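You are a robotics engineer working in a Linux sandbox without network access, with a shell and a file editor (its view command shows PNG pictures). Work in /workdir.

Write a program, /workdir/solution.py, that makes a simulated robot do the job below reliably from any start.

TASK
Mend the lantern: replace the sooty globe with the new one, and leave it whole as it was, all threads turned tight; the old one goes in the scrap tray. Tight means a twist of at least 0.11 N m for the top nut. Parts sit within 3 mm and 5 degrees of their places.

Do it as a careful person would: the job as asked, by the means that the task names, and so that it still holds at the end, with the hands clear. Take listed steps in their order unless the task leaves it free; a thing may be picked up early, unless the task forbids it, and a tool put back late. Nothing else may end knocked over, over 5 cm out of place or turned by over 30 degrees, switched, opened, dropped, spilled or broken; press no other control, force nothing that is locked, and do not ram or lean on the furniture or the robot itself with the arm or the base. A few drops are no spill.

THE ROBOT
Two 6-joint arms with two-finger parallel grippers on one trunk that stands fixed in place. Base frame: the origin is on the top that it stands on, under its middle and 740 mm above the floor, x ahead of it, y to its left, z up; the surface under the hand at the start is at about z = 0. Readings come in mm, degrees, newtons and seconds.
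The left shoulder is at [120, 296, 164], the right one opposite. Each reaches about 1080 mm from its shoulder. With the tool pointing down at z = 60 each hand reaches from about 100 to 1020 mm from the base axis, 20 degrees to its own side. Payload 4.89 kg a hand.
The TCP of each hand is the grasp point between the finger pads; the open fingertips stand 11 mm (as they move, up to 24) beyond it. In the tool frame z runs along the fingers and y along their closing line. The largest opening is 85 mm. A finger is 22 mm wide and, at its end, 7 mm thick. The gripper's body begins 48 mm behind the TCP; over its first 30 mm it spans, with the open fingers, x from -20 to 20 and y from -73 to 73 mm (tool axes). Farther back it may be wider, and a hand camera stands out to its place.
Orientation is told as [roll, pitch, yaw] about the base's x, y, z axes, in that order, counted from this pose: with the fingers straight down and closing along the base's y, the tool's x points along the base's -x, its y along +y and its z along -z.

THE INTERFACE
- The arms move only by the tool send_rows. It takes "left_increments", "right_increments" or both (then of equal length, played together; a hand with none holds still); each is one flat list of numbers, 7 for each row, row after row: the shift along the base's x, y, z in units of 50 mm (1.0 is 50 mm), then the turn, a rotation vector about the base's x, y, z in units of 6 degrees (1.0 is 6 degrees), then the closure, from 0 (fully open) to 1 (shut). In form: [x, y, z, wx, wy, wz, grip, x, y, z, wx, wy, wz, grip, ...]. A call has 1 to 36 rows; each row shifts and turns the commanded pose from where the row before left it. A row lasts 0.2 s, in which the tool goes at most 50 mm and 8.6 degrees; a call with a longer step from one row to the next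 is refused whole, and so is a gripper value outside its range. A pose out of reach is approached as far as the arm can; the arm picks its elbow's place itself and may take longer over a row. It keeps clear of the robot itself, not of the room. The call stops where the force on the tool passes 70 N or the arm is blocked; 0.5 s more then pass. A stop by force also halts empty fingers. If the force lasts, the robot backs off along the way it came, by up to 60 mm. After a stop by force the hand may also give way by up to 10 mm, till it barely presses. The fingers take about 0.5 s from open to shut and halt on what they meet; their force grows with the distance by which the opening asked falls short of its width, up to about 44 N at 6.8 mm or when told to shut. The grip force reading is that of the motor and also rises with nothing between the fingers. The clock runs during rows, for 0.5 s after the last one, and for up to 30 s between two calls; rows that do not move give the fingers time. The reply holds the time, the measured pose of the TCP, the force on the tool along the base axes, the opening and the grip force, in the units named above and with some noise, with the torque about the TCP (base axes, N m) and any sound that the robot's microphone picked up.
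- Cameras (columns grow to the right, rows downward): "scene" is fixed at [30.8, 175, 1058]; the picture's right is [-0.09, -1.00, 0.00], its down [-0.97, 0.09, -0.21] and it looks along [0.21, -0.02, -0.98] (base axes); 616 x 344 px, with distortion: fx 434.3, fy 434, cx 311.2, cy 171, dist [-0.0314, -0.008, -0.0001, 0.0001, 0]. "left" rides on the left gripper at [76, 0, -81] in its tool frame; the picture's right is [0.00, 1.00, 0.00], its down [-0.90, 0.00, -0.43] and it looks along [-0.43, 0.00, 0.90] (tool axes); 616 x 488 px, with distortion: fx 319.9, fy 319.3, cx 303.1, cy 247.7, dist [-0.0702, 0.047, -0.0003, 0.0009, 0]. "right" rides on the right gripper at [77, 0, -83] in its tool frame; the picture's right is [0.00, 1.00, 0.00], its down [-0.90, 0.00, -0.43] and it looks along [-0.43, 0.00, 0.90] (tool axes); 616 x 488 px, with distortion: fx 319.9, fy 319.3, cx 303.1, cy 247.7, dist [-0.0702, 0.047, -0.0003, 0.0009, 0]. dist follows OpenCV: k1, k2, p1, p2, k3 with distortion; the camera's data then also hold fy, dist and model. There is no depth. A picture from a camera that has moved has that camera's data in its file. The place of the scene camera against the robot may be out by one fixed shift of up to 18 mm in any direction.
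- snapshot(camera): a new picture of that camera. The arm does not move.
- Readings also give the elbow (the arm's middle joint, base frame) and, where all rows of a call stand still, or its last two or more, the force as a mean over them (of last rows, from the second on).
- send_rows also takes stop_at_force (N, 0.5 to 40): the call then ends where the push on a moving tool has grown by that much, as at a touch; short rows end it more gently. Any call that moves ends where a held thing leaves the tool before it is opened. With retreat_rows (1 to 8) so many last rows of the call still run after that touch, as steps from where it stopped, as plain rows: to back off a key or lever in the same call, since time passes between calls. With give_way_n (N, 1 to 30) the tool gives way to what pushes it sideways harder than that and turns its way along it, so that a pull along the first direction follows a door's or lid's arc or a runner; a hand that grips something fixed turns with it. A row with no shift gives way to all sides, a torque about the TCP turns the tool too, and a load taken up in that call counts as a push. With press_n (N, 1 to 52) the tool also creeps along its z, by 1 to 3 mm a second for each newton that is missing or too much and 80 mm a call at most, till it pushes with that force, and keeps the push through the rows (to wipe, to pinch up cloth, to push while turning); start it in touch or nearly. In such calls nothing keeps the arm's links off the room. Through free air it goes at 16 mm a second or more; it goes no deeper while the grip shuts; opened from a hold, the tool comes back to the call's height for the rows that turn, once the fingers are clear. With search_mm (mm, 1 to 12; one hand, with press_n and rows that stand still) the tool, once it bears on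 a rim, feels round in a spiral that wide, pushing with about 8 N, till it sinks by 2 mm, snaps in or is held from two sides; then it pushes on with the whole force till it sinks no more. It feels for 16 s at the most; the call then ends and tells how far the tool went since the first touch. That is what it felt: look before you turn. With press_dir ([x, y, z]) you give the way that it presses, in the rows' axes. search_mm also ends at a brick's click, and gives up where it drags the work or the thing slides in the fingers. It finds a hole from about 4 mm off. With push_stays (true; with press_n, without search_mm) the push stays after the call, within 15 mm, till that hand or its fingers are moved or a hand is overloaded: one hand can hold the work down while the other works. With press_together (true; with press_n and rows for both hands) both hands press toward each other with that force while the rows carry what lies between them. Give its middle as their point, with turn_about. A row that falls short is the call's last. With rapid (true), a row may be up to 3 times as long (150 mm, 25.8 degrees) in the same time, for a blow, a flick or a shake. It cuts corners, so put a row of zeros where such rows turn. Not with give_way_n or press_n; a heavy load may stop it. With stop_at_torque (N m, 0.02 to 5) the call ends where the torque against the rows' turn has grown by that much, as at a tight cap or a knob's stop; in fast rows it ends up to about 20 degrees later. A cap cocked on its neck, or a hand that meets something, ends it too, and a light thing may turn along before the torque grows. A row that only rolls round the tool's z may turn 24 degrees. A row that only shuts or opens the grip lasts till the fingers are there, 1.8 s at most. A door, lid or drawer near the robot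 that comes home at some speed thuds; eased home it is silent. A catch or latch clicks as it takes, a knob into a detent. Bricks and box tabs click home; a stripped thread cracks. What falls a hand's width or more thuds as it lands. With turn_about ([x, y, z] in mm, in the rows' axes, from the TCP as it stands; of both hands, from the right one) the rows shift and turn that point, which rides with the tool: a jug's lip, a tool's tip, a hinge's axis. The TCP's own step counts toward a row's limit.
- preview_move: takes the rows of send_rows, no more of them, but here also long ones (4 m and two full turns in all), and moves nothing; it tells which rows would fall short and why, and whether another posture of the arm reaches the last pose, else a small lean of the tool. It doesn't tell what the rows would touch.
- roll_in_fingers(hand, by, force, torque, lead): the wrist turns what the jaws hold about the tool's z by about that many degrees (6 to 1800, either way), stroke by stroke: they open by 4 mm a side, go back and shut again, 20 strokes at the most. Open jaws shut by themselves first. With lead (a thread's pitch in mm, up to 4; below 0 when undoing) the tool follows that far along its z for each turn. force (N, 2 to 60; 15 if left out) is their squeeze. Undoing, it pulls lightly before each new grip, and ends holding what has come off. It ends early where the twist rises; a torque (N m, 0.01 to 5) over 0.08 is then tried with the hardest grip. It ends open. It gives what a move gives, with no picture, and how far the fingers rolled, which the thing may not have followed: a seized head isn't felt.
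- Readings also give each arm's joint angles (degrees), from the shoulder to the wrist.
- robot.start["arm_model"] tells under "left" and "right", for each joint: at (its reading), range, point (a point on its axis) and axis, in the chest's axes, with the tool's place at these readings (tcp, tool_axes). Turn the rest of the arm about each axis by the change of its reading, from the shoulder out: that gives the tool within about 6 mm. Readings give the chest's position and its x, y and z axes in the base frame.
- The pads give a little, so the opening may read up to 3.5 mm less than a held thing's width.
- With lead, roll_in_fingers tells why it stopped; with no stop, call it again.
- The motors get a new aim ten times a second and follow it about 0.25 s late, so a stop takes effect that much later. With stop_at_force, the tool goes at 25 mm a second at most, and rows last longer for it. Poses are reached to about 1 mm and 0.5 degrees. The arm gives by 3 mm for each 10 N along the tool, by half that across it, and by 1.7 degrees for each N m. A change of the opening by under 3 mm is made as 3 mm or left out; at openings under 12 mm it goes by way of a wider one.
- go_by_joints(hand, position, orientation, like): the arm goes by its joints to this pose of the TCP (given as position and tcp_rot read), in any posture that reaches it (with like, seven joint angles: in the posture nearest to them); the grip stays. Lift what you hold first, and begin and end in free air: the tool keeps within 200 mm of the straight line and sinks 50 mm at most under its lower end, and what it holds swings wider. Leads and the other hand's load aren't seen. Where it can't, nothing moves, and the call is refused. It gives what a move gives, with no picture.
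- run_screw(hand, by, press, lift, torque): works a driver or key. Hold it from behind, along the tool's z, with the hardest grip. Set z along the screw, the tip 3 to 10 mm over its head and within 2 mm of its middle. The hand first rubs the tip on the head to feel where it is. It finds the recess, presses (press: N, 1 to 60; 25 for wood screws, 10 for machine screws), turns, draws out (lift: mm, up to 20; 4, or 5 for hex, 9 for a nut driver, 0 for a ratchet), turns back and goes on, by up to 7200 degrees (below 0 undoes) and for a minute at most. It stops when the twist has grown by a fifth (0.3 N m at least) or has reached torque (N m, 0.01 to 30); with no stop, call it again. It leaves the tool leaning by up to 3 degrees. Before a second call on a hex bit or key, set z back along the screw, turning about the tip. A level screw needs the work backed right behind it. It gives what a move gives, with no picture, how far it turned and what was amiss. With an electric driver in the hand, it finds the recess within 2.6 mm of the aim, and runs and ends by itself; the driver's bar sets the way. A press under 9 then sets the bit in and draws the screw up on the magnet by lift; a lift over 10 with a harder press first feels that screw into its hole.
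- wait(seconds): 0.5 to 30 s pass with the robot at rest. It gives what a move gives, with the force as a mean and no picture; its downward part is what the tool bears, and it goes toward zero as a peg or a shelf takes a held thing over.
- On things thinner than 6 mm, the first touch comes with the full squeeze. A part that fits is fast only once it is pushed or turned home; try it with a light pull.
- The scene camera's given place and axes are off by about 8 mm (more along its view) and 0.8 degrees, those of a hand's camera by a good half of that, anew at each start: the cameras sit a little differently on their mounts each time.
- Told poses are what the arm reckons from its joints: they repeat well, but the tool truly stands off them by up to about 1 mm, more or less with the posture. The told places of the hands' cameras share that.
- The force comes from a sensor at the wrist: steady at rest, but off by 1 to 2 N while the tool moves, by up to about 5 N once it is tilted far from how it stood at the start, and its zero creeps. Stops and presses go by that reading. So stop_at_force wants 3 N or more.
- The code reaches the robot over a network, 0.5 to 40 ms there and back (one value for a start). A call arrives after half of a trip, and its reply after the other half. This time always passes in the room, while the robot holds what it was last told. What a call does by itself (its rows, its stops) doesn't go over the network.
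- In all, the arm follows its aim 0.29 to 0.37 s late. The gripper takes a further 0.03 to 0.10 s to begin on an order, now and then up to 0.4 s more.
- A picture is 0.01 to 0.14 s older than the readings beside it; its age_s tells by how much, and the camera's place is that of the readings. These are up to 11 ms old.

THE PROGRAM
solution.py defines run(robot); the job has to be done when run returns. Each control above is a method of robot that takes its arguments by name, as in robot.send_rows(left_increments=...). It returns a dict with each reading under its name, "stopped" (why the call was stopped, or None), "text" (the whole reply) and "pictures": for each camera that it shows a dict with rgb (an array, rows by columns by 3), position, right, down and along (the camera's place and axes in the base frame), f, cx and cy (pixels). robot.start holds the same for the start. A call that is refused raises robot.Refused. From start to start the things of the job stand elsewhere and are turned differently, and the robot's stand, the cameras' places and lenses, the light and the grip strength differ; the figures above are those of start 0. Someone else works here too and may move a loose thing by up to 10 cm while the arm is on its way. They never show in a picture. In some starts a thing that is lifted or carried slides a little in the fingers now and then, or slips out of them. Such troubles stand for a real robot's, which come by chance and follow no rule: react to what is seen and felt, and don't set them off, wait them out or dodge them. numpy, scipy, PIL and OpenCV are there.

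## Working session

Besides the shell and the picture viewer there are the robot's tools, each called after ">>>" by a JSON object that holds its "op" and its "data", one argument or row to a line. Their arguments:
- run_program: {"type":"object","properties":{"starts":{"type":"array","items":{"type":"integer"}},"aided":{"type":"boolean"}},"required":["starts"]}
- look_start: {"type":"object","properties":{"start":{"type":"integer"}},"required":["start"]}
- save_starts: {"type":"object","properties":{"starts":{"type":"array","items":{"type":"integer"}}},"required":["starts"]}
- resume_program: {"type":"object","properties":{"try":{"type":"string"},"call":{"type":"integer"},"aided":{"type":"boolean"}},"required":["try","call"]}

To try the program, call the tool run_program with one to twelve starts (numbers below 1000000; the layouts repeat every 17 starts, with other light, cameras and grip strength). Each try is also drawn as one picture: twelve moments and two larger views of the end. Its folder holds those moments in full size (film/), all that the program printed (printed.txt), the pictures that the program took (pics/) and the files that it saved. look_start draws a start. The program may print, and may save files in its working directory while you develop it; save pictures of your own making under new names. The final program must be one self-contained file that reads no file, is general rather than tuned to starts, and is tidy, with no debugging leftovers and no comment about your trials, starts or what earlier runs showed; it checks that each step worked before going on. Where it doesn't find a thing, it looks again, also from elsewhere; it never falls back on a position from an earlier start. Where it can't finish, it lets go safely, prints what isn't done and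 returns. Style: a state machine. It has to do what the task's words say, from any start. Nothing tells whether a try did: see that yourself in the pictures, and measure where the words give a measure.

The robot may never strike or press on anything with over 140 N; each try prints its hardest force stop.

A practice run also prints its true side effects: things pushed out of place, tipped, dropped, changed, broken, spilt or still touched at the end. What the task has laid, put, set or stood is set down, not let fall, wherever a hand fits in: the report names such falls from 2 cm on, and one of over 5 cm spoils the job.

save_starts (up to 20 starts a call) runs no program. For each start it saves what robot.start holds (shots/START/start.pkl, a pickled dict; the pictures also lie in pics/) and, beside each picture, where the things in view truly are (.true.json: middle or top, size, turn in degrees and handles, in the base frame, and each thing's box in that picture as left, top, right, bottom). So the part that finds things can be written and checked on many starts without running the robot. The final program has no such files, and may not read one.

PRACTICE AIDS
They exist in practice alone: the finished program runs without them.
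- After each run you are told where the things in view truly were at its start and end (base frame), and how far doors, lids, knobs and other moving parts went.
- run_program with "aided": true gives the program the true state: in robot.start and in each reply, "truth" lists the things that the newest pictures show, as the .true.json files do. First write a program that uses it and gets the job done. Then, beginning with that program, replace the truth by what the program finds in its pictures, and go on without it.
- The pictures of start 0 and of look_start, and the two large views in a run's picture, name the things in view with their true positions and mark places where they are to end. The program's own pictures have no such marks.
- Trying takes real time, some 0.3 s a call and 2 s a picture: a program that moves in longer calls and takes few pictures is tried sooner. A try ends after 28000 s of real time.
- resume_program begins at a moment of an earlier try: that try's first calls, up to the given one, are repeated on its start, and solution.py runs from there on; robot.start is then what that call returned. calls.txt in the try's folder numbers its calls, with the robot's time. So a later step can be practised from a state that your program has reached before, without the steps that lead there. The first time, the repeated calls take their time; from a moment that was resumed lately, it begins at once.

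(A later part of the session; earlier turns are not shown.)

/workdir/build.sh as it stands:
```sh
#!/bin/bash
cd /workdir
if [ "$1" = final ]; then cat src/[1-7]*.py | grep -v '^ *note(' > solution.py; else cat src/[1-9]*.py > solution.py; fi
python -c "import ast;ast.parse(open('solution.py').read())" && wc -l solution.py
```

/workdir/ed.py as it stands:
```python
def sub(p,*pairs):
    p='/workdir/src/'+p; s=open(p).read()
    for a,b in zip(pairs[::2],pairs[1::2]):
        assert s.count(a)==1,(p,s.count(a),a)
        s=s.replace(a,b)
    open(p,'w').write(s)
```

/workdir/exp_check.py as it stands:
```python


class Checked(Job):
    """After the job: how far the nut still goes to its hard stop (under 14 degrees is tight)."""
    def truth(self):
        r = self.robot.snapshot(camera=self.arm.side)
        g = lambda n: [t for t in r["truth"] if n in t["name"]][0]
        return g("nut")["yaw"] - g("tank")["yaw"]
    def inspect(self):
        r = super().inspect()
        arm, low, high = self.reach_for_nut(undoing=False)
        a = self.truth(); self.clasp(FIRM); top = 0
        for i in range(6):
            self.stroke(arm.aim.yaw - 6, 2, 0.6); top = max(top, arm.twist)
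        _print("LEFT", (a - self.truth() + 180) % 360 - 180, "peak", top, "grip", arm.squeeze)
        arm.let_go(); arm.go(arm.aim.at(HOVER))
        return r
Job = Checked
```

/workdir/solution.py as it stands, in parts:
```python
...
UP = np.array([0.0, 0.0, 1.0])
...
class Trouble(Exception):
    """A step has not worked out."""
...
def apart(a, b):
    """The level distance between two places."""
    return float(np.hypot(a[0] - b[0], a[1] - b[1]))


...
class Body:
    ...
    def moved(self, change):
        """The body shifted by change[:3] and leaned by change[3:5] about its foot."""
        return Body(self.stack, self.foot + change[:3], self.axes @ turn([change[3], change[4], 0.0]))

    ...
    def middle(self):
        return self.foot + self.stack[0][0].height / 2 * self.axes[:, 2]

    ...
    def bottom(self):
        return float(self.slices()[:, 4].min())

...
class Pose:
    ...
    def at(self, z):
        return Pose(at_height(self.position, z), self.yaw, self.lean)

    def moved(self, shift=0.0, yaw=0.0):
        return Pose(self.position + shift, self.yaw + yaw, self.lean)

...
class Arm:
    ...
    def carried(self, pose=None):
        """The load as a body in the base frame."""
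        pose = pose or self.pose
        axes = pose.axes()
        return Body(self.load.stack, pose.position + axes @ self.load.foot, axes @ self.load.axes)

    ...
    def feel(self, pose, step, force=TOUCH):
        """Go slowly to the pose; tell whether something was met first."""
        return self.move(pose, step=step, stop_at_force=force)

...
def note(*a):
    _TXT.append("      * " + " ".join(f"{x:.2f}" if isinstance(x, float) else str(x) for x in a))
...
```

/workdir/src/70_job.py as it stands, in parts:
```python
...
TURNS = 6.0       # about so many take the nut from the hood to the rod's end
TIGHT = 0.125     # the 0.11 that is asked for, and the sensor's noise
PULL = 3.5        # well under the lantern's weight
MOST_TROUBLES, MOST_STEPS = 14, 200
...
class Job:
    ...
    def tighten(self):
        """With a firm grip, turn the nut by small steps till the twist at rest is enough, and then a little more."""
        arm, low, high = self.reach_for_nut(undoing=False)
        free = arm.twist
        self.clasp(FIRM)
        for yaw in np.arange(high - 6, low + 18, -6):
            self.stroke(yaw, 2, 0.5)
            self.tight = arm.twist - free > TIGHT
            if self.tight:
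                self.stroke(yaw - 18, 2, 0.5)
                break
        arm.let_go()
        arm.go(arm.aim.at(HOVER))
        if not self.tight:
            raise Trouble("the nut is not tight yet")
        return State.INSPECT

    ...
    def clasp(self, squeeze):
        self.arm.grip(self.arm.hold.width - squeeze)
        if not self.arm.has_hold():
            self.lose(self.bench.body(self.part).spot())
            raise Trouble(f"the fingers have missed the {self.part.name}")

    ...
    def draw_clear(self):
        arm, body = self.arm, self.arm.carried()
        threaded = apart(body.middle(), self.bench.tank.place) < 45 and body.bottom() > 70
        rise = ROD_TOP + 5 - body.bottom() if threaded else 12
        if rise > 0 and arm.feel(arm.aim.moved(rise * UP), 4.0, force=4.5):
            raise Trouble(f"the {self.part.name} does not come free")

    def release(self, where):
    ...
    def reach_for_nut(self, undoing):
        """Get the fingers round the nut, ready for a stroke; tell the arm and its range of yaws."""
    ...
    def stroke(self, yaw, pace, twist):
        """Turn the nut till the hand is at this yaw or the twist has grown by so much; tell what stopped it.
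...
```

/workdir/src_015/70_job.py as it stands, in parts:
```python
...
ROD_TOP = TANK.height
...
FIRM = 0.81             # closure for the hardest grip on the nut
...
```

```bash
cd /workdir && for s in 79 64 44 35 51; do echo "== $s $(grep LEFT runs/043_start$s/printed.txt)"; grep -E "^[0-9]+ [0-9.]+ (tighten/(clasp|stroke|let_go)|inspect/(stroke|clasp))" runs/043_start$s/log.txt | sed -E 's/\{.*stop_at_torque.: ([0-9.]{1,5})[0-9]*\}//; s/stopped in row ([0-9]+).*/STOP \1/; s/\/move//; s/\[[^],]*,[^],]*, ([^]]*)\] \[[^],]*,[^],]*, ([^]]*)\] F/z\1 y\2 F/' | cut -c1-120 | head -16; grep -E "^[0-9]+ (tighten|inspect).* SNAP" runs/043_start$s/log.txt | sed -E 's/.*tank\[[^]]*\]y(-?[0-9]+).*nut\[[^]]*\]y(-?[0-9]+).*/\1,\2/' | cut -c1-14 | tr '\n' ' '; echo; done
```

```text
== 79 LEFT 10.0 peak 0.27 grip 30.8
262 458.9 tighten/clasp/grip l x2  z210.9 y103.9 F[-1.2, -1.3, 0.4] T0.0 g25.2/26.9 
263 460.5 tighten/stroke l x5  z210.9 y98.2 F[-1.0, 0.2, 5.5] T0.11 g25.2/26.8 
264 462.1 tighten/stroke l x5  z210.8 y91.8 F[-0.6, -0.7, 3.2] T0.13 g25.2/26.0 
265 464.9 tighten/stroke l x11  z210.3 y73.3 F[-0.3, -0.1, 5.2] T0.01 g24.8/25.5 
266 466.8 tighten/let_go/grip l x2  z210.0 y73.3 F[0.5, -1.0, 0.1] T0.0 g85.3/0.1 
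297 495.5 inspect/clasp/grip l x2  z211.6 y103.6 F[0.2, -0.6, 0.5] T-0.01 g24.8/30.5 
298 497.1 inspect/stroke l x5  z211.5 y98.3 F[-0.3, -0.2, 4.4] T0.19 g24.4/30.5 
299 498.8 inspect/stroke l x5  z211.4 y92.4 F[1.2, -3.0, 4.2] T0.27 g24.4/30.5 
300 500.4 inspect/stroke l x5  z211.3 y86.4 F[-1.0, 0.7, 5.7] T0.12 g24.8/30.5 
301 502.4 inspect/stroke l x5  z211.1 y80.7 F[0.2, -0.2, 3.2] T0.26 g24.8/30.7 
302 504.0 inspect/stroke l x5  z210.8 y75.1 F[0.2, -0.3, 5.8] T0.25 g25.2/30.8 
303 505.6 inspect/stroke l x5  z210.6 y69.0 F[1.1, -3.3, 3.4] T-0.02 g25.2/30.8 
-153,-140 -153,-140 -153,-157 -153,-157 -153,-157 -153,-157 -153,-157 -153,-157 -153,-157 -153,-157 -154,-168 
== 64 LEFT 7.0 peak 0.29 grip 32.7
266 468.8 tighten/clasp/grip l x2  z211.7 y120.3 F[-3.6, -2.2, 2.1] T0.0 g25.2/33.1 
267 470.4 tighten/stroke l x5  z211.6 y114.7 F[-1.1, -0.5, 4.0] T0.14 g25.2/33.2 
268 473.1 tighten/stroke l x11  z211.2 y96.4 F[-1.3, -0.8, 4.6] T0.19 g24.5/31.2 
269 474.5 tighten/let_go/grip l x2  z210.9 y96.0 F[0.0, -0.7, 1.0] T-0.01 g85.2/0.1 
299 501.9 inspect/clasp/grip l x2  z210.9 y120.2 F[-2.3, -1.7, 1.5] T0.02 g24.8/27.6 
300 503.4 inspect/stroke l x5  z210.8 y114.6 F[-1.1, -1.0, 3.9] T0.21 g24.8/27.8 
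301 505.0 inspect/stroke l x5  z210.6 y108.8 F[-1.2, -0.5, 4.4] T0.18 g25.2/28.6 
302 506.6 inspect/stroke l x5  z210.2 y102.5 F[-1.2, -0.8, 3.8] T0.1 g25.2/27.5 
303 508.2 inspect/stroke l x5  z210.0 y96.7 F[-0.9, -0.4, 4.4] T0.0 g24.8/27.1 
304 509.8 inspect/stroke l x5  z209.9 y90.7 F[0.0, 0.7, 4.4] T0.17 g24.5/32.5 
305 511.3 inspect/stroke l x5  z209.8 y85.0 F[-1.5, -0.7, 4.1] T0.29 g24.5/32.7 
-72,152 -72,152 -73,142 -73,142 -73,142 -73,142 -73,142 -73,142 -73,142 -73,142 -76,132 
== 44 LEFT 9.0 peak 0.27 grip 23.6
379 621.1 tighten/clasp/grip l x2  z210.8 y87.1 F[-1.4, -0.2, 1.4] T0.04 g24.8/18.4 
380 622.7 tighten/stroke l x5  z210.8 y81.4 F[-1.7, -0.1, 3.6] T0.18 g24.8/19.1 
381 625.5 tighten/stroke l x11  z209.9 y62.2 F[-1.6, -0.1, 3.8] T0.1 g24.8/19.3 
382 627.0 tighten/let_go/grip l x2  z208.8 y62.2 F[-0.3, -0.4, 0.5] T0.01 g85.2/0.0 
412 655.3 inspect/clasp/grip l x2  z210.8 y86.8 F[-0.7, -0.8, 1.2] T-0.01 g24.4/22.9 
413 657.0 inspect/stroke l x5  z210.5 y81.1 F[-1.1, -0.5, 3.5] T0.24 g24.4/23.3 
414 658.6 inspect/stroke l x5  z210.4 y75.7 F[-1.1, 0.4, 3.4] T0.26 g24.4/23.8 
415 660.2 inspect/stroke l x5  z210.3 y70.0 F[-1.3, -0.5, 3.2] T0.27 g24.8/24.0 
416 661.9 inspect/stroke l x5  z210.0 y63.8 F[-1.5, -0.3, 3.6] T0.2 g25.2/23.8 
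417 663.5 inspect/stroke l x5  z209.7 y58.0 F[-1.4, -0.7, 3.5] T0.17 g25.2/23.7 
418 665.2 inspect/stroke l x5  z209.5 y51.7 F[-2.0, 3.2, 5.1] T0.07 g24.8/23.6 
-94,-131 -94,-131 -94,-141 -94,-141 -94,-141 -94,-141 -94,-141 -94,-141 -94,-141 -94,-141 -95,-151 
== 35 LEFT 11.0 peak 0.44 grip 43.3
263 464.3 tighten/clasp/grip l x2  z210.9 y98.3 F[0.0, 0.0, 0.1] T0.01 g25.1/42.2 
264 466.0 tighten/stroke l x5  z210.9 y92.9 F[0.1, 0.5, 1.9] T0.14 g25.1/42.5 
265 468.8 tighten/stroke l x11  z210.6 y73.8 F[-0.2, -0.1, 1.8] T0.16 g25.1/41.7 
266 470.5 tighten/let_go/grip l x2  z209.2 y73.9 F[0.6, 0.0, -0.5] T0.0 g85.1/0.0 
298 502.4 inspect/clasp/grip l x2  z210.5 y97.7 F[-1.2, -0.7, -0.6] T0.0 g24.8/42.3 
299 504.1 inspect/stroke l x5  z210.4 y92.6 F[-1.4, 0.0, 4.6] T0.28 g24.4/42.0 
300 505.8 inspect/stroke l x5  z210.4 y86.8 F[-1.6, -2.6, 1.4] T0.15 g24.4/41.5 
301 507.5 inspect/stroke l x5  z210.3 y81.5 F[-0.8, 0.2, 3.8] T0.39 g24.8/42.6 
302 509.2 inspect/stroke l x5  z210.2 y75.8 F[0.9, -0.1, 3.7] T0.44 g24.8/42.6 
303 510.8 inspect/stroke l x5  z210.0 y70.0 F[-0.8, 0.0, 2.1] T0.32 g25.1/43.4 
304 512.5 inspect/stroke l x5  z209.9 y64.1 F[-1.3, 1.1, 5.5] T0.2 g25.1/43.3 
-111,-114 -111,-114 -111,-131 -111,-131 -111,-131 -111,-131 -111,-131 -111,-131 -111,-131 -111,-131 -114,-145 
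== 51 LEFT 1.0 peak 0.34 grip 42.6
262 471.1 tighten/clasp/grip l x2  z211.6 y109.2 F[-2.9, -0.3, 0.9] T0.03 g24.7/41.9 
263 472.8 tighten/stroke l x5  z211.5 y103.7 F[-1.8, 0.4, 5.8] T0.17 g24.7/41.8 
264 476.4 tighten/stroke l x11  z211.4 y85.6 F[-1.2, 0.0, 5.9] T0.02 g24.7/42.3 
265 478.3 tighten/let_go/grip l x2  z211.3 y85.6 F[0.1, -0.6, 0.1] T0.01 g85.3/0.1 
297 509.9 inspect/clasp/grip l x2  z211.3 y109.3 F[-3.4, -0.3, 0.5] T0.01 g25.2/42.2 
298 511.9 inspect/stroke l x5  z211.1 y103.9 F[-0.9, -0.5, 2.8] T0.15 g25.2/42.3 
299 513.5 inspect/stroke l x5  z210.9 y97.7 F[-1.1, -0.5, 3.2] T0.1 g24.7/41.6 
300 515.2 inspect/stroke l x5  z210.6 y91.9 F[-1.0, -0.3, 2.8] T0.26 g24.4/39.9 
301 516.8 inspect/stroke l x5  z210.5 y86.5 F[-1.1, 0.0, 3.9] T0.34 g24.7/40.3 
302 518.5 inspect/stroke l x5  z210.3 y80.7 F[-0.7, -0.5, 3.6] T0.25 g24.7/41.0 
303 520.1 inspect/stroke l x5  z209.9 y74.9 F[0.0, -0.4, 2.8] T0.29 g25.2/42.6 
-91,-80 -91,-80 -91,-103 -91,-103 -91,-103 -91,-103 -91,-103 -91,-103 -91,-103 -91,-103 -94,-107 
```

```bash
cd /workdir && python - <<'EOF'
from ed import sub
sub('70_job.py', '''        """With a firm grip, turn the nut by small steps till the twist at rest is enough, and then a little more."""
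        arm, low, high = self.reach_for_nut(undoing=False)
        free = arm.twist
        self.clasp(FIRM)
        for yaw in np.arange(high - 6, low + 18, -6):
            self.stroke(yaw, 2, 0.5)
            self.tight = arm.twist - free > TIGHT
            if self.tight:
                self.stroke(yaw - 18, 2, 0.5)
                break
''', '''        """With a firm grip, turn the nut by small steps and read the twist at rest after each.

        The pads may slip before the twist is ample; then eight more steps follow the first that was tight.
        """
        arm, low, high = self.reach_for_nut(undoing=False)
        free, twists = arm.twist, []
        self.clasp(FIRM)
        for yaw in np.arange(high - 6, low, -6):
            self.stroke(yaw, 2, 0.5)
            twists.append(arm.twist - free)
            if twists[-1] > AMPLE or max(twists[:-8], default=0) > TIGHT:
                break
        self.tight = max(twists) > TIGHT
''', '''TIGHT = 0.125     # the 0.11 that is asked for, and the sensor's noise
''', '''TIGHT = 0.13      # the 0.11 that is asked for, and the sensor's noise
AMPLE = 0.28      # nearly enough to turn the whole lantern on the table
''')
EOF
./build.sh && cat exp_check.py >> solution.py; grep -n "PRINT" -B8 runs/043_start59/log.txt | head -12 | cut -c1-210
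```

```text
1831 solution.py
114-94 190.9 take/close_in/feel/move l x10 {'stop_at_force': 3.5} [213.0, 104.2, 184.7] [-0.3, 0.1, -45.1] F[0.0, 0.0, 0.9] T-0.01 g85.3/0.0 
115-95 take/close_in/look SNAP left tank[215.0, 106.0, 97.0]y-63t0 new[99.0, -43.0, 35.0]y29t0 hood[215.0, 106.0, 165.0]y-63t0 nut[250.0, -66.0, 10.0]y-160t0 soo[214.0, 106.0, 119.0]y-63t0 tray[375.0, 332.0, 13
116-      * fit follow v1 3 58 [213.72 104.32   0.  ] d [ 0.35 -0.15  0.  ] lean [0. 0.] sup 0.84
117-96 192.0 take/close_in/settle/move l x2  [213.0, 104.2, 184.7] [-0.3, 0.1, -45.1] F[0.1, 0.1, 1.0] T0.0 g85.3/0.0 
118-97 193.1 take/close_in/settle/move l x2  [214.0, 103.8, 184.7] [-0.3, 0.1, -45.1] F[0.1, 0.3, 0.6] T-0.02 g85.3/0.0 
119-98 194.5 take/clasp/grip/move l x2  [214.7, 104.6, 184.6] [-0.3, 0.1, -45.1] F[1.7, 1.1, 0.6] T-0.02 g41.1/22.0 
120-99 196.9 take/lift/draw_clear/feel/move l x15 {'stop_at_force': 4.5} [214.6, 104.3, 213.7] [-0.1, 0.2, -45.1] F[0.7, 2.3, 1.9] T-0.01 g41.1/22.5 stopped in row 10 (left hand): the force on the tool changed 
121-100 197.9 take/lift/feel/move l x9 {'stop_at_force': 3.5} [214.7, 104.5, 213.4] [-0.2, 0.1, -45.1] F[0.8, 1.2, -0.9] T-0.03 g41.1/22.3 stopped in row 2 (left hand): the force on the tool changed by as much 
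122:      * PRINT take: the hood does not come free
--
404-      * choose 8.01 [0. 0. 0.] room 40.00
405-322 544.8 inspect/inspect/overlook/travel/rise/move l x4  [213.7, 105.8, 318.3] [-0.4, 0.0, -41.6] F[0.9, -0.2, -0.4] T-0.01 g85.3/0.0 
```

>>> {"op": "run_program", "data": {
  "starts": [79,77,59,64,44,35,80,81],
  "aided": true
}}

```text
start 79: the program ran to its end; ended at 522 s after 312 calls; force stops 0; side effects: none; picture: runs/044_start79/film.png
truly, at the start (base frame, mm): lantern tank middle [273.0, 1.0, 97.0], turned -154.0 degrees; new globe middle [102.0, 90.0, 35.0], turned 52.0 degrees; lantern hood middle [273.0, 1.0, 165.0], turned -154.0 degrees; top nut middle [273.0, 1.0, 194.0], turned -154.0 degrees; scrap tray top [375.0, 332.0, 4.0], turned -135.0 degrees; lantern leaflet middle [650.0, 211.0, 133.0], turned -149.0 degrees
truly, at the end (base frame, mm): lantern tank middle [272.0, 1.0, 97.0], turned -156.0 degrees; lantern hood middle [272.0, 2.0, 164.0], turned 167.0 degrees; top nut middle [272.0, 1.0, 194.0], turned -171.0 degrees; sooty globe middle [378.0, 332.0, 39.0], turned -114.0 degrees; scrap tray top [375.0, 332.0, 4.0], turned -135.0 degrees; scrap tray middle [375.0, 332.0, 13.0], turned -135.0 degrees
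The lantern is mended.
LEFT 3.0 peak 0.23 grip 26.3
313 calls 966 s

start 77: the program ran to its end; ended at 551 s after 313 calls; force stops 0; side effects: none; picture: runs/044_start77/film.png
truly, at the start (base frame, mm): lantern tank middle [230.0, 111.0, 97.0], turned -146.0 degrees; new globe middle [103.0, 162.0, 35.0], turned 62.0 degrees; lantern hood middle [230.0, 111.0, 165.0], turned -146.0 degrees; top nut middle [230.0, 111.0, 194.0], turned -146.0 degrees; scrap tray top [445.0, 403.0, 4.0], turned -135.0 degrees
truly, at the end (base frame, mm): lantern tank middle [232.0, 112.0, 97.0], turned -148.0 degrees; lantern hood middle [232.0, 111.0, 164.0], turned -145.0 degrees; top nut middle [232.0, 112.0, 194.0], turned -172.0 degrees; sooty globe middle [447.0, 402.0, 39.0], turned -116.0 degrees; scrap tray middle [445.0, 403.0, 13.0], turned -135.0 degrees
The lantern is mended.
LEFT 0.0 peak 0.22 grip 19.8
314 calls 988 s

start 59: the program ran to its end; ended at 534 s after 321 calls; force stops 0; side effects: none; picture: runs/044_start59/film.png
truly, at the start (base frame, mm): lantern tank middle [216.0, 108.0, 97.0], turned -68.0 degrees; new globe middle [99.0, -43.0, 35.0], turned 29.0 degrees; lantern hood middle [216.0, 108.0, 165.0], turned -68.0 degrees; top nut middle [216.0, 108.0, 194.0], turned -68.0 degrees; scrap tray top [375.0, 332.0, 4.0], turned -135.0 degrees; lantern leaflet middle [572.0, 24.0, 133.0], turned -148.0 degrees; scrap tray middle [375.0, 332.0, 13.0], turned -135.0 degrees
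truly, at the end (base frame, mm): lantern tank middle [215.0, 106.0, 97.0], turned -67.0 degrees; lantern hood middle [214.0, 106.0, 164.0], turned -58.0 degrees; top nut middle [215.0, 106.0, 194.0], turned -155.0 degrees; sooty globe middle [375.0, 331.0, 39.0], turned -26.0 degrees; scrap tray top [375.0, 332.0, 4.0], turned -135.0 degrees; scrap tray middle [375.0, 332.0, 13.0], turned -135.0 degrees; lantern leaflet middle [572.0, 24.0, 133.0], turned -148.0 degrees
The lantern is mended.
LEFT -1.0 peak 0.22 grip 22.5
322 calls 975 s

start 64: the program ran to its end; ended at 551 s after 334 calls; force stops 0; side effects: none; picture: runs/044_start64/film.png
truly, at the start (base frame, mm): lantern tank middle [287.0, 135.0, 97.0], turned -73.0 degrees; new globe middle [49.0, 114.0, 35.0], turned -126.0 degrees; lantern hood middle [287.0, 135.0, 165.0], turned -73.0 degrees; top nut middle [287.0, 135.0, 194.0], turned -73.0 degrees; sooty globe middle [287.0, 135.0, 119.0], turned -73.0 degrees; scrap tray top [445.0, 403.0, 4.0], turned -135.0 degrees; lantern leaflet middle [679.0, 149.0, 133.0], turned -134.0 degrees
truly, at the end (base frame, mm): lantern tank middle [290.0, 137.0, 97.0], turned -74.0 degrees; new globe middle [289.0, 136.0, 119.0], turned -99.0 degrees; lantern hood middle [289.0, 137.0, 164.0], turned -72.0 degrees; top nut middle [290.0, 137.0, 194.0], turned 104.0 degrees; sooty globe middle [449.0, 400.0, 39.0], turned -58.0 degrees; scrap tray middle [445.0, 403.0, 13.0], turned -135.0 degrees; lantern leaflet middle [679.0, 149.0, 133.0], turned -134.0 degrees
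park: the part has slipped out of the left hand
The lantern is mended.
LEFT 3.0 peak 0.27 grip 32.8
335 calls 961 s

start 44: the program ran to its end; ended at 649 s after 403 calls; force stops 0; side effects: none; picture: runs/044_start44/film.png
truly, at the start (base frame, mm): lantern tank middle [131.0, -15.0, 97.0], turned -95.0 degrees; new globe middle [199.0, -178.0, 35.0], turned -23.0 degrees; lantern hood middle [131.0, -15.0, 165.0], turned -95.0 degrees; top nut middle [131.0, -15.0, 194.0], turned -95.0 degrees; sooty globe middle [131.0, -15.0, 119.0], turned -95.0 degrees; scrap tray top [191.0, 146.0, 4.0], turned 7.0 degrees
truly, at the end (base frame, mm): lantern tank middle [131.0, -16.0, 97.0], turned -98.0 degrees; new globe middle [131.0, -15.0, 119.0], turned 93.0 degrees; lantern hood middle [131.0, -16.0, 164.0], turned -106.0 degrees; top nut middle [131.0, -16.0, 194.0], turned -115.0 degrees; sooty globe middle [189.0, 146.0, 39.0], turned -41.0 degrees; scrap tray top [191.0, 146.0, 4.0], turned 7.0 degrees; scrap tray middle [191.0, 146.0, 13.0], turned 7.0 degrees
seat: the part has slipped out of the left hand
The lantern is mended.
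LEFT 0.0 peak 0.25 grip 19.8
404 calls 1064 s

start 35: the program ran to its end; ended at 521 s after 305 calls; force stops 0; side effects: none; picture: runs/044_start35/film.png
truly, at the start (base frame, mm): lantern tank middle [205.0, 12.0, 97.0], turned -112.0 degrees; new globe middle [341.0, -254.0, 35.0], turned -153.0 degrees; lantern hood middle [205.0, 12.0, 165.0], turned -112.0 degrees; top nut middle [205.0, 12.0, 194.0], turned -112.0 degrees; scrap tray top [230.0, 300.0, 4.0], turned -90.0 degrees; lantern leaflet middle [582.0, 356.0, 133.0], turned -91.0 degrees
truly, at the end (base frame, mm): lantern tank middle [207.0, 14.0, 97.0], turned -113.0 degrees; lantern hood middle [208.0, 14.0, 164.0], turned -94.0 degrees; top nut middle [207.0, 14.0, 194.0], turned -139.0 degrees; sooty globe middle [227.0, 300.0, 39.0], turned -107.0 degrees; scrap tray top [230.0, 300.0, 4.0], turned -90.0 degrees; scrap tray middle [230.0, 300.0, 13.0], turned -90.0 degrees
The lantern is mended.
LEFT 1.0 peak 0.26 grip 35.6
306 calls 881 s

start 80: the program ran to its end; ended at 544 s after 320 calls; force stops 0; side effects: none; picture: runs/044_start80/film.png
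truly, at the start (base frame, mm): lantern tank middle [206.0, 155.0, 97.0], turned -168.0 degrees; new globe middle [181.0, -94.0, 35.0], turned 15.0 degrees; lantern hood middle [206.0, 155.0, 165.0], turned -168.0 degrees; top nut middle [206.0, 155.0, 194.0], turned -168.0 degrees; scrap tray top [445.0, 403.0, 4.0], turned -135.0 degrees
truly, at the end (base frame, mm): lantern tank middle [207.0, 155.0, 97.0], turned -167.0 degrees; lantern hood middle [207.0, 154.0, 164.0], turned 163.0 degrees; top nut middle [207.0, 155.0, 194.0], turned -168.0 degrees; scrap tray middle [445.0, 403.0, 13.0], turned -135.0 degrees
The lantern is mended.
LEFT 0.0 peak 0.29 grip 28.5
321 calls 956 s

start 81: the program ran to its end; ended at 511 s after 307 calls; force stops 0; side effects: none; picture: runs/044_start81/film.png
truly, at the start (base frame, mm): lantern tank middle [287.0, 135.0, 97.0], turned -73.0 degrees; lantern hood middle [287.0, 135.0, 165.0], turned -73.0 degrees; top nut middle [287.0, 135.0, 194.0], turned -73.0 degrees; sooty globe middle [287.0, 135.0, 119.0], turned -73.0 degrees; scrap tray top [445.0, 403.0, 4.0], turned -135.0 degrees; scrap tray middle [445.0, 403.0, 13.0], turned -135.0 degrees; lantern leaflet middle [679.0, 149.0, 133.0], turned -134.0 degrees
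truly, at the end (base frame, mm): lantern tank middle [285.0, 133.0, 97.0], turned -73.0 degrees; new globe middle [285.0, 133.0, 119.0], turned -100.0 degrees; lantern hood middle [285.0, 132.0, 164.0], turned -73.0 degrees; top nut middle [285.0, 133.0, 194.0], turned -106.0 degrees; sooty globe middle [446.0, 401.0, 39.0], turned -54.0 degrees; scrap tray top [445.0, 403.0, 4.0], turned -135.0 degrees; scrap tray middle [445.0, 403.0, 13.0], turned -135.0 degrees; lantern leaflet middle [679.0, 149.0, 133.0], turned -134.0 degrees
The lantern is mended.
LEFT 1.0 peak 0.37 grip 28.9
308 calls 946 s
```

View /workdir/runs/044_start80/film.png

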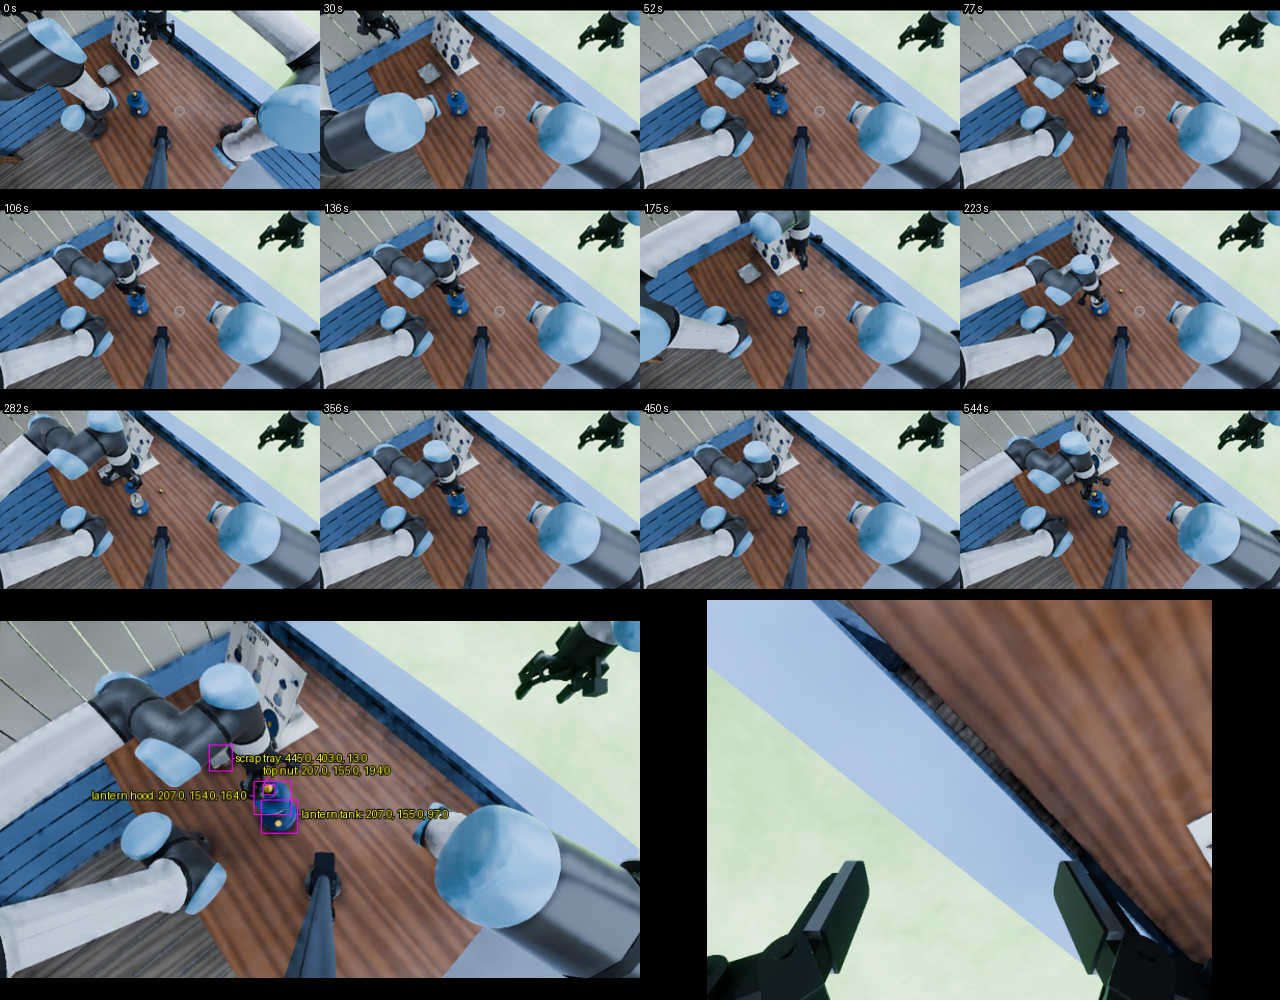

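```bash
cd /workdir && grep "SNAP" runs/044_start80/log.txt | grep -E "inspect" | tail -6 | cut -c1-260; python lg.py 044_start64 | grep -B8 -A3 -m1 PRINT | cut -c1-200; python lg.py 044_start44 | grep -B6 -A3 -m1 PRINT | cut -c1-200
```

```text
296 inspect/inspect/overlook/look SNAP left tank[206.0, 154.0, 97.0]y-165t0 new[207.0, 154.0, 119.0]y40t0 hood[206.0, 154.0, 164.0]y165t0 nut[206.0, 154.0, 194.0]y-166t0 soo[447.0, 401.0, 39.0]y-147t0 tray[445.0, 403.0, 13.0]y-135t0
302 inspect/reach_for_nut/close_in/overlook/look SNAP left tank[206.0, 154.0, 97.0]y-165t0 new[207.0, 154.0, 119.0]y40t0 hood[206.0, 154.0, 164.0]y165t0 nut[206.0, 154.0, 194.0]y-166t0 soo[447.0, 401.0, 39.0]y-147t0
304 inspect/reach_for_nut/close_in/look SNAP left tank[206.0, 154.0, 97.0]y-165t0 new[207.0, 154.0, 119.0]y40t0 hood[206.0, 154.0, 164.0]y165t0 nut[206.0, 154.0, 194.0]y-166t0 soo[447.0, 401.0, 39.0]y-147t0 tray[445.0, 403.0, 13.0]y-135t0
307 inspect/reach_for_nut/close_in/look SNAP left tank[206.0, 154.0, 97.0]y-165t0 new[207.0, 154.0, 119.0]y40t0 hood[206.0, 154.0, 164.0]y165t0 nut[206.0, 154.0, 194.0]y-166t0 soo[447.0, 401.0, 39.0]y-147t0 tray[445.0, 403.0, 13.0]y-135t0
309 inspect/truth SNAP left tank[206.0, 154.0, 97.0]y-165t0 new[207.0, 154.0, 119.0]y40t0 hood[206.0, 154.0, 164.0]y165t0 nut[206.0, 154.0, 194.0]y-166t0 soo[447.0, 401.0, 39.0]y-147t0 tray[445.0, 403.0, 13.0]y-135t0
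317 inspect/truth SNAP left tank[207.0, 155.0, 97.0]y-167t0 new[207.0, 154.0, 119.0]y38t0 hood[207.0, 154.0, 164.0]y163t0 nut[207.0, 155.0, 194.0]y-168t0 soo[447.0, 401.0, 39.0]y-147t0 tray[445.0, 403.0, 13.0]y-135t0
72 154.3 unscrew/holds_fast/feel l x16 {saf: 7.358756276314947} [287.2,133.7,223.2] [-0.4,0.4,119.4] F[0.1,-0.8,-0.5] T-0.01 g24.5/19.7
73 unscrew../draw_clear/feel l x2 {saf: 4.5} [287.1,133.7,226.0] [-0.4,0.4,119.4] F[0.3,-0.6,-0.7] T0.0 g24.5/19.9
74 unscrew..past_load SNAP tank[288,135,97]y-71t0 hood[287,135,165]y-71t0 nut[287,135,209]y-48t0 soo[287,135,119]y-71t0
 * look_past_load v1 1 12 [288.6 134.72 199.08] d [-0.08 -0.08 0.08] lean [ 0.01 -0. ] sup 0.52
 * look_past_load v1 1 12 [288.6 134.74 199.05] d [-0.08 -0.06 8.05] lean [ 0.01 -0. ] sup 0.55
 * look_past_load v1 1 12 [288.57 134.75 193.79] d [-0.12 -0.05 10.79] lean [ 0. -0.01] sup 0.18
 * choose -134.64 [ 0.57 -0.01 0. ] room 38.63
76 163.6 park/set_down/tr l x36 [322.7,11.5,151.3] [0.5,0.2,-66.0] F[0.2,-0.7,0.1] T0.0 g18.0/0.0 STOP 36 held thing
 * PRINT park: the part has slipped out of the left hand
77 165.2 recover/let_go/grip l x2 [322.7,11.6,151.4] [0.5,0.2,-66.0] F[0.3,-0.9,0.2] T0.01 g85.2/0.0
78 167.2 recover/rise l x7 [322.6,11.2,320.0] [0.1,-0.1,-66.0] F[0.2,-0.4,0.1] T-0.01 g85.2/0.0
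79 survey../use/tr l x15 [368.6,439.7,399.8] [0.1,0.1,0.0] F[0.6,-1.1,0.6] T0.0 g85.2/0.1
 * look_past_load v1 1 49 [ 344.92 -146.95 11.99] d [-0.99 -0.49 -0.11] lean [0.17 0.2 ] sup 0.85
 * look_past_load v1 1 49 [ 344.92 -146.96 11.98] d [-0.99 -0.49 7.88] lean [0.17 0.22] sup 0.85
 * look_past_load v1 1 49 [ 345.13 -147.44 12.27] d [-0.79 -0.97 16.17] lean [-3.44 -4.39] sup 0.38
 * choose -63.15 [0. 0. 0.] room 25.19
 * choose -63.15 [0. 0. 0.] room 40.00
205 327.7 seat/line_up/tr l x20 [233.2,-94.4,135.8] [-0.1,0.0,-53.4] F[-0.7,0.7,0.1] T0.0 g35.2/0.1 STOP 9 held thing
 * PRINT seat: the part has slipped out of the left hand
206 329.1 recover/let_go/grip l x2 [233.1,-94.4,135.8] [-0.1,0.1,-53.5] F[-0.2,0.0,-0.1] T0.01 g85.2/0.0
207 331.1 recover/rise l x7 [232.9,-94.5,320.3] [-0.1,0.1,-53.5] F[0.0,0.1,-0.1] T-0.01 g85.2/0.1
208 survey../use/tr l x18 [370.5,440.0,399.7] [0.0,0.1,0.0] F[-0.3,0.0,0.4] T0.0 g85.2/0.0Traceback (most recent call last):
  File "/workdir/lg.py", line 21, in <module>
    print(l[:int(sys.argv[4]) if len(sys.argv)>4 else 170])
    ~~~~~^^^^^^^^^^^^^^^^^^^^^^^^^^^^^^^^^^^^^^^^^^^^^^^^^^
BrokenPipeError: [Errno 32] Broken pipe
Exception ignored on flushing sys.stdout:
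BrokenPipeError: [Errno 32] Broken pipe
```

```bash
cd /workdir && python - <<'EOF'
from ed import sub
sub('70_job.py', '''        arm, body = self.arm, self.arm.carried()
        threaded = apart(body.middle(), self.bench.tank.place) < 45 and body.bottom() > 70
        rise = ROD_TOP + 5 - body.bottom() if threaded else 12
        if rise > 0 and arm.feel(arm.aim.moved(rise * UP), 4.0, force=4.5):
            raise Trouble(f"the {self.part.name} does not come free")
''', '''        """Raise the load off the rod or the table; a snag that lets go by itself does not end that."""
        arm, body = self.arm, self.arm.carried()
        threaded = apart(body.middle(), self.bench.tank.place) < 45 and body.bottom() > 70
        clear = arm.aim.position[2] + (ROD_TOP + 5 - body.bottom() if threaded else 12)
        for _ in range(3):
            if arm.aim.position[2] > clear or not arm.feel(arm.aim.at(clear), 4.0, force=4.5):
                return
            if arm.force[2] < -PULL:
                break
        raise Trouble(f"the {self.part.name} does not come free")
''')
EOF
./build.sh final && grep -c "note(" solution.py; awk 'length>120' solution.py | wc -l; python -m pyflakes solution.py 2>&1 | head; cp solution.py final_b.py
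```

```text
1773 solution.py
0
0
python3.13: No module named pyflakes
```

>>> {"op": "run_program", "data": {
  "starts": [82,83,84,85,86,87,88,89,90,91,92,93]
}}

```text
start 82: the program ran to its end; ended at 510 s after 293 calls; force stops 0; side effects: none; picture: runs/045_start82/film.png
truly, at the start (base frame, mm): lantern tank middle [207.0, 47.0, 97.0], turned -109.0 degrees; new globe middle [295.0, -127.0, 35.0], turned 3.0 degrees; lantern hood middle [207.0, 47.0, 165.0], turned -109.0 degrees; top nut middle [207.0, 47.0, 194.0], turned -109.0 degrees; scrap tray top [280.0, 350.0, 4.0], turned -90.0 degrees; lantern leaflet middle [562.0, 404.0, 133.0], turned -91.0 degrees
truly, at the end (base frame, mm): lantern tank middle [208.0, 47.0, 97.0], turned -109.0 degrees; lantern hood middle [207.0, 47.0, 164.0], turned -77.0 degrees; top nut middle [208.0, 47.0, 194.0], turned -122.0 degrees; sooty globe middle [277.0, 354.0, 39.0], turned -45.0 degrees; scrap tray top [280.0, 350.0, 4.0], turned -90.0 degrees; lantern leaflet middle [562.0, 404.0, 133.0], turned -91.0 degrees; scrap tray middle [280.0, 350.0, 13.0], turned -90.0 degrees
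The lantern is mended.

start 83: the program ran to its end; ended at 532 s after 301 calls; force stops 0; side effects: none; picture: runs/045_start83/film.png
truly, at the start (base frame, mm): lantern tank middle [193.0, 47.0, 97.0], turned -146.0 degrees; new globe middle [73.0, -87.0, 35.0], turned 46.0 degrees; lantern hood middle [193.0, 47.0, 165.0], turned -146.0 degrees; top nut middle [193.0, 47.0, 194.0], turned -146.0 degrees; sooty globe middle [193.0, 47.0, 119.0], turned -146.0 degrees; lantern leaflet middle [547.0, 22.0, 133.0], turned -152.0 degrees
truly, at the end (base frame, mm): lantern tank middle [196.0, 49.0, 97.0], turned -145.0 degrees; new globe middle [196.0, 49.0, 119.0], turned 44.0 degrees; lantern hood middle [196.0, 49.0, 164.0], turned -151.0 degrees; top nut middle [196.0, 49.0, 194.0], turned 159.0 degrees; sooty globe middle [305.0, 259.0, 39.0], turned -119.0 degrees; scrap tray top [304.0, 262.0, 4.0], turned -135.0 degrees; scrap tray middle [304.0, 262.0, 13.0], turned -135.0 degrees
The lantern is mended.

start 84: the program ran to its end; ended at 510 s after 315 calls; force stops 0; side effects: none; picture: runs/045_start84/film.png
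truly, at the start (base frame, mm): lantern tank middle [249.0, -3.0, 97.0], turned -67.0 degrees; new globe middle [140.0, -173.0, 35.0], turned -132.0 degrees; lantern hood middle [249.0, -3.0, 165.0], turned -67.0 degrees; top nut middle [249.0, -3.0, 194.0], turned -67.0 degrees; sooty globe middle [249.0, -3.0, 119.0], turned -67.0 degrees; scrap tray top [375.0, 332.0, 4.0], turned -135.0 degrees; lantern leaflet middle [670.0, 185.0, 133.0], turned -137.0 degrees; scrap tray middle [375.0, 332.0, 13.0], turned -135.0 degrees
truly, at the end (base frame, mm): lantern tank middle [247.0, -6.0, 97.0], turned -68.0 degrees; new globe middle [247.0, -6.0, 119.0], turned -122.0 degrees; lantern hood middle [247.0, -5.0, 164.0], turned -67.0 degrees; top nut middle [247.0, -6.0, 194.0], turned -78.0 degrees; sooty globe middle [375.0, 328.0, 39.0], turned -26.0 degrees; scrap tray top [375.0, 332.0, 4.0], turned -135.0 degrees; scrap tray middle [375.0, 332.0, 13.0], turned -135.0 degrees
The lantern is mended.

start 85: the program ran to its end; ended at 493 s after 290 calls; force stops 0; side effects: none; picture: runs/045_start85/film.png
truly, at the start (base frame, mm): lantern tank middle [203.0, 116.0, 97.0], turned -94.0 degrees; new globe middle [294.0, -84.0, 35.0], turned -116.0 degrees; lantern hood middle [203.0, 116.0, 165.0], turned -94.0 degrees; top nut middle [203.0, 116.0, 194.0], turned -94.0 degrees; sooty globe middle [203.0, 116.0, 119.0], turned -94.0 degrees; scrap tray top [280.0, 450.0, 4.0], turned -90.0 degrees; lantern leaflet middle [562.0, 295.0, 133.0], turned -74.0 degrees; scrap tray middle [280.0, 450.0, 13.0], turned -90.0 degrees
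truly, at the end (base frame, mm): lantern tank middle [203.0, 116.0, 97.0], turned -94.0 degrees; lantern hood middle [203.0, 117.0, 164.0], turned -124.0 degrees; sooty globe middle [278.0, 453.0, 39.0], turned -61.0 degrees; scrap tray top [280.0, 450.0, 4.0], turned -90.0 degrees; lantern leaflet middle [562.0, 295.0, 133.0], turned -74.0 degrees; scrap tray middle [280.0, 450.0, 13.0], turned -90.0 degrees
The lantern is mended.

start 86: the program ran to its end; ended at 484 s after 279 calls; force stops 0; side effects: none; picture: runs/045_start86/film.png
truly, at the start (base frame, mm): lantern tank middle [205.0, 12.0, 97.0], turned -112.0 degrees; new globe middle [341.0, -254.0, 35.0], turned -153.0 degrees; lantern hood middle [205.0, 12.0, 165.0], turned -112.0 degrees; top nut middle [205.0, 12.0, 194.0], turned -112.0 degrees; scrap tray top [230.0, 300.0, 4.0], turned -90.0 degrees; lantern leaflet middle [582.0, 356.0, 133.0], turned -91.0 degrees
truly, at the end (base frame, mm): lantern tank middle [205.0, 12.0, 97.0], turned -112.0 degrees; new globe middle [205.0, 13.0, 119.0], turned -146.0 degrees; lantern hood middle [205.0, 12.0, 164.0], turned -117.0 degrees; top nut middle [205.0, 12.0, 194.0], turned 152.0 degrees; sooty globe middle [230.0, 302.0, 39.0], turned -104.0 degrees; scrap tray top [230.0, 300.0, 4.0], turned -90.0 degrees; lantern leaflet middle [582.0, 356.0, 133.0], turned -91.0 degrees; scrap tray middle [230.0, 300.0, 13.0], turned -90.0 degrees
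The lantern is mended.

start 87: the program ran to its end; ended at 613 s after 373 calls; force stops 0; side effects: none; picture: runs/045_start87/film.png
truly, at the start (base frame, mm): lantern tank middle [299.0, -58.0, 97.0], turned -126.0 degrees; new globe middle [228.0, -249.0, 35.0], turned 33.0 degrees; lantern hood middle [299.0, -58.0, 165.0], turned -126.0 degrees; top nut middle [299.0, -58.0, 194.0], turned -126.0 degrees; sooty globe middle [299.0, -58.0, 119.0], turned -126.0 degrees; scrap tray top [230.0, 200.0, 4.0], turned -90.0 degrees; lantern leaflet middle [629.0, 155.0, 133.0], turned -89.0 degrees
truly, at the end (base frame, mm): lantern tank middle [298.0, -59.0, 97.0], turned -127.0 degrees; new globe middle [296.0, -59.0, 119.0], turned 53.0 degrees; lantern hood middle [297.0, -60.0, 164.0], turned -129.0 degrees; top nut middle [298.0, -59.0, 194.0], turned 129.0 degrees; sooty globe middle [229.0, 198.0, 39.0], turned -104.0 degrees; scrap tray top [230.0, 200.0, 4.0], turned -90.0 degrees
take: there is no room round the top nut any more
The lantern is mended.

start 88: the program ran to its end; ended at 502 s after 293 calls; force stops 0; side effects: none; picture: runs/045_start88/film.png
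truly, at the start (base frame, mm): lantern tank middle [161.0, 127.0, 97.0], turned -91.0 degrees; new globe middle [204.0, -34.0, 35.0], turned 99.0 degrees; lantern hood middle [161.0, 127.0, 165.0], turned -91.0 degrees; top nut middle [161.0, 127.0, 194.0], turned -91.0 degrees; sooty globe middle [161.0, 127.0, 119.0], turned -91.0 degrees; scrap tray top [280.0, 450.0, 4.0], turned -90.0 degrees; scrap tray middle [280.0, 450.0, 13.0], turned -90.0 degrees; lantern leaflet middle [619.0, 384.0, 133.0], turned -106.0 degrees
truly, at the end (base frame, mm): lantern tank middle [160.0, 126.0, 97.0], turned -91.0 degrees; new globe middle [159.0, 127.0, 119.0], turned 112.0 degrees; lantern hood middle [159.0, 127.0, 164.0], turned -98.0 degrees; top nut middle [160.0, 126.0, 194.0], turned -89.0 degrees; sooty globe middle [276.0, 450.0, 39.0], turned -59.0 degrees; scrap tray top [280.0, 450.0, 4.0], turned -90.0 degrees; lantern leaflet middle [619.0, 384.0, 133.0], turned -106.0 degrees; scrap tray middle [280.0, 450.0, 13.0], turned -90.0 degrees
The lantern is mended.

start 89: the program ran to its end; ended at 495 s after 289 calls; force stops 0; side effects: none; picture: runs/045_start89/film.png
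truly, at the start (base frame, mm): lantern tank middle [223.0, 199.0, 97.0], turned -165.0 degrees; new globe middle [141.0, 48.0, 35.0], turned 125.0 degrees; lantern hood middle [223.0, 199.0, 165.0], turned -165.0 degrees; top nut middle [223.0, 199.0, 194.0], turned -165.0 degrees; sooty globe middle [223.0, 199.0, 119.0], turned -165.0 degrees; scrap tray top [445.0, 403.0, 4.0], turned -135.0 degrees; lantern leaflet middle [623.0, 162.0, 133.0], turned -117.0 degrees
truly, at the end (base frame, mm): lantern tank middle [223.0, 198.0, 97.0], turned -164.0 degrees; new globe middle [223.0, 198.0, 119.0], turned 154.0 degrees; lantern hood middle [222.0, 198.0, 164.0], turned 175.0 degrees; top nut middle [223.0, 198.0, 194.0], turned 172.0 degrees; sooty globe middle [447.0, 401.0, 39.0], turned -146.0 degrees; scrap tray top [445.0, 403.0, 4.0], turned -135.0 degrees; scrap tray middle [445.0, 403.0, 13.0], turned -135.0 degrees
The lantern is mended.

start 90: the program ran to its end; ended at 1069 s after 651 calls; force stops 0; side effects: none; picture: runs/045_start90/film.png
truly, at the start (base frame, mm): lantern tank middle [337.0, 168.0, 97.0], turned -169.0 degrees; new globe middle [164.0, 102.0, 35.0], turned -106.0 degrees; lantern hood middle [337.0, 168.0, 165.0], turned -169.0 degrees; top nut middle [337.0, 168.0, 194.0], turned -169.0 degrees; sooty globe middle [337.0, 168.0, 119.0], turned -169.0 degrees; scrap tray top [445.0, 403.0, 4.0], turned -135.0 degrees; scrap tray middle [445.0, 403.0, 13.0], turned -135.0 degrees
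truly, at the end (base frame, mm): lantern tank middle [335.0, 166.0, 97.0], turned -167.0 degrees; sooty globe middle [448.0, 402.0, 39.0], turned -163.0 degrees; scrap tray top [445.0, 403.0, 4.0], turned -135.0 degrees; scrap tray middle [445.0, 403.0, 13.0], turned -135.0 degrees
park: the part has slipped out of the left hand
take: no hand can get at the top nut
take: no hand can get at the top nut
take: no hand can get at the top nut
take: no hand can get at the top nut
take: no hand can get at the top nut
The lantern is mended.

start 91: the program ran to its end; ended at 507 s after 287 calls; force stops 0; side effects: none; picture: runs/045_start91/film.png
truly, at the start (base frame, mm): lantern tank middle [177.0, 12.0, 97.0], turned -163.0 degrees; new globe middle [110.0, -125.0, 35.0], turned -75.0 degrees; lantern hood middle [177.0, 12.0, 165.0], turned -163.0 degrees; top nut middle [177.0, 12.0, 194.0], turned -163.0 degrees; scrap tray top [304.0, 262.0, 4.0], turned -135.0 degrees; lantern leaflet middle [590.0, 75.0, 133.0], turned -144.0 degrees; scrap tray middle [304.0, 262.0, 13.0], turned -135.0 degrees
truly, at the end (base frame, mm): lantern tank middle [178.0, 11.0, 97.0], turned -160.0 degrees; new globe middle [178.0, 11.0, 119.0], turned -59.0 degrees; lantern hood middle [177.0, 11.0, 164.0], turned 177.0 degrees; top nut middle [178.0, 11.0, 194.0], turned 100.0 degrees; sooty globe middle [307.0, 260.0, 39.0], turned -102.0 degrees; scrap tray top [304.0, 262.0, 4.0], turned -135.0 degrees; scrap tray middle [304.0, 262.0, 13.0], turned -135.0 degrees
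The lantern is mended.

start 92: the program ran to its end; ended at 503 s after 291 calls; force stops 0; side effects: none; picture: runs/045_start92/film.png
truly, at the start (base frame, mm): lantern tank middle [40.0, 153.0, 97.0], turned -113.0 degrees; new globe middle [251.0, 69.0, 35.0], turned -57.0 degrees; lantern hood middle [40.0, 153.0, 165.0], turned -113.0 degrees; top nut middle [40.0, 153.0, 194.0], turned -113.0 degrees; sooty globe middle [40.0, 153.0, 119.0], turned -113.0 degrees; scrap tray top [375.0, 332.0, 4.0], turned -135.0 degrees
truly, at the end (base frame, mm): lantern tank middle [39.0, 152.0, 97.0], turned -112.0 degrees; new globe middle [38.0, 152.0, 119.0], turned -77.0 degrees; lantern hood middle [39.0, 153.0, 164.0], turned -81.0 degrees; top nut middle [39.0, 152.0, 194.0], turned -114.0 degrees; sooty globe middle [376.0, 331.0, 39.0], turned -58.0 degrees; scrap tray top [375.0, 332.0, 4.0], turned -135.0 degrees; scrap tray middle [375.0, 332.0, 13.0], turned -135.0 degrees
The lantern is mended.

start 93: the program ran to its end; ended at 517 s after 300 calls; force stops 0; side effects: none; picture: runs/045_start93/film.png
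truly, at the start (base frame, mm): lantern tank middle [216.0, 108.0, 97.0], turned -68.0 degrees; new globe middle [99.0, -43.0, 35.0], turned 29.0 degrees; lantern hood middle [216.0, 108.0, 165.0], turned -68.0 degrees; top nut middle [216.0, 108.0, 194.0], turned -68.0 degrees; sooty globe middle [216.0, 108.0, 119.0], turned -68.0 degrees; scrap tray top [375.0, 332.0, 4.0], turned -135.0 degrees; lantern leaflet middle [572.0, 24.0, 133.0], turned -148.0 degrees; scrap tray middle [375.0, 332.0, 13.0], turned -135.0 degrees
truly, at the end (base frame, mm): lantern tank middle [217.0, 108.0, 97.0], turned -67.0 degrees; new globe middle [216.0, 109.0, 119.0], turned 55.0 degrees; lantern hood middle [218.0, 109.0, 164.0], turned -58.0 degrees; top nut middle [217.0, 108.0, 194.0], turned -80.0 degrees; sooty globe middle [375.0, 332.0, 39.0], turned -36.0 degrees; scrap tray top [375.0, 332.0, 4.0], turned -135.0 degrees; scrap tray middle [375.0, 332.0, 13.0], turned -135.0 degrees
The lantern is mended.
```

```bash
cd /workdir && ls runs/045_start90 | head -20; ls runs/045_start90/pics | grep png | tail -5; cat > endmont.py <<'EOF'
import sys,glob,cv2,numpy as np,json
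rows=[]
for d in sorted(glob.glob(f'runs/{sys.argv[1]}_start*'),key=lambda d:int(d.split('start')[1])):
    ps=sorted(glob.glob(d+'/pics/*.png'),key=lambda p:int(p.split('/')[-1].split('_')[0]))
    ps=[p for p in ps if 'scene' not in p]
    ims=[cv2.resize(cv2.imread(p)[:,100:516],(208,244),interpolation=cv2.INTER_AREA) for p in (ps[-3],ps[-1])]
    im=np.hstack(ims); cv2.putText(im,d.split('start')[1],(4,18),0,0.6,(0,255,255),2); rows.append(im)
while len(rows)%3: rows.append(np.zeros_like(rows[0]))
cv2.imwrite('pics/end.png',np.vstack([np.hstack(rows[i:i+3]) for i in range(0,len(rows),3)]))
EOF
python endmont.py 045
```

```text
calls.txt
film
film.png
pics
printed.txt
solution.py
673_left.png
695_left.png
697_left.png
698_left.png
704_left.png
```

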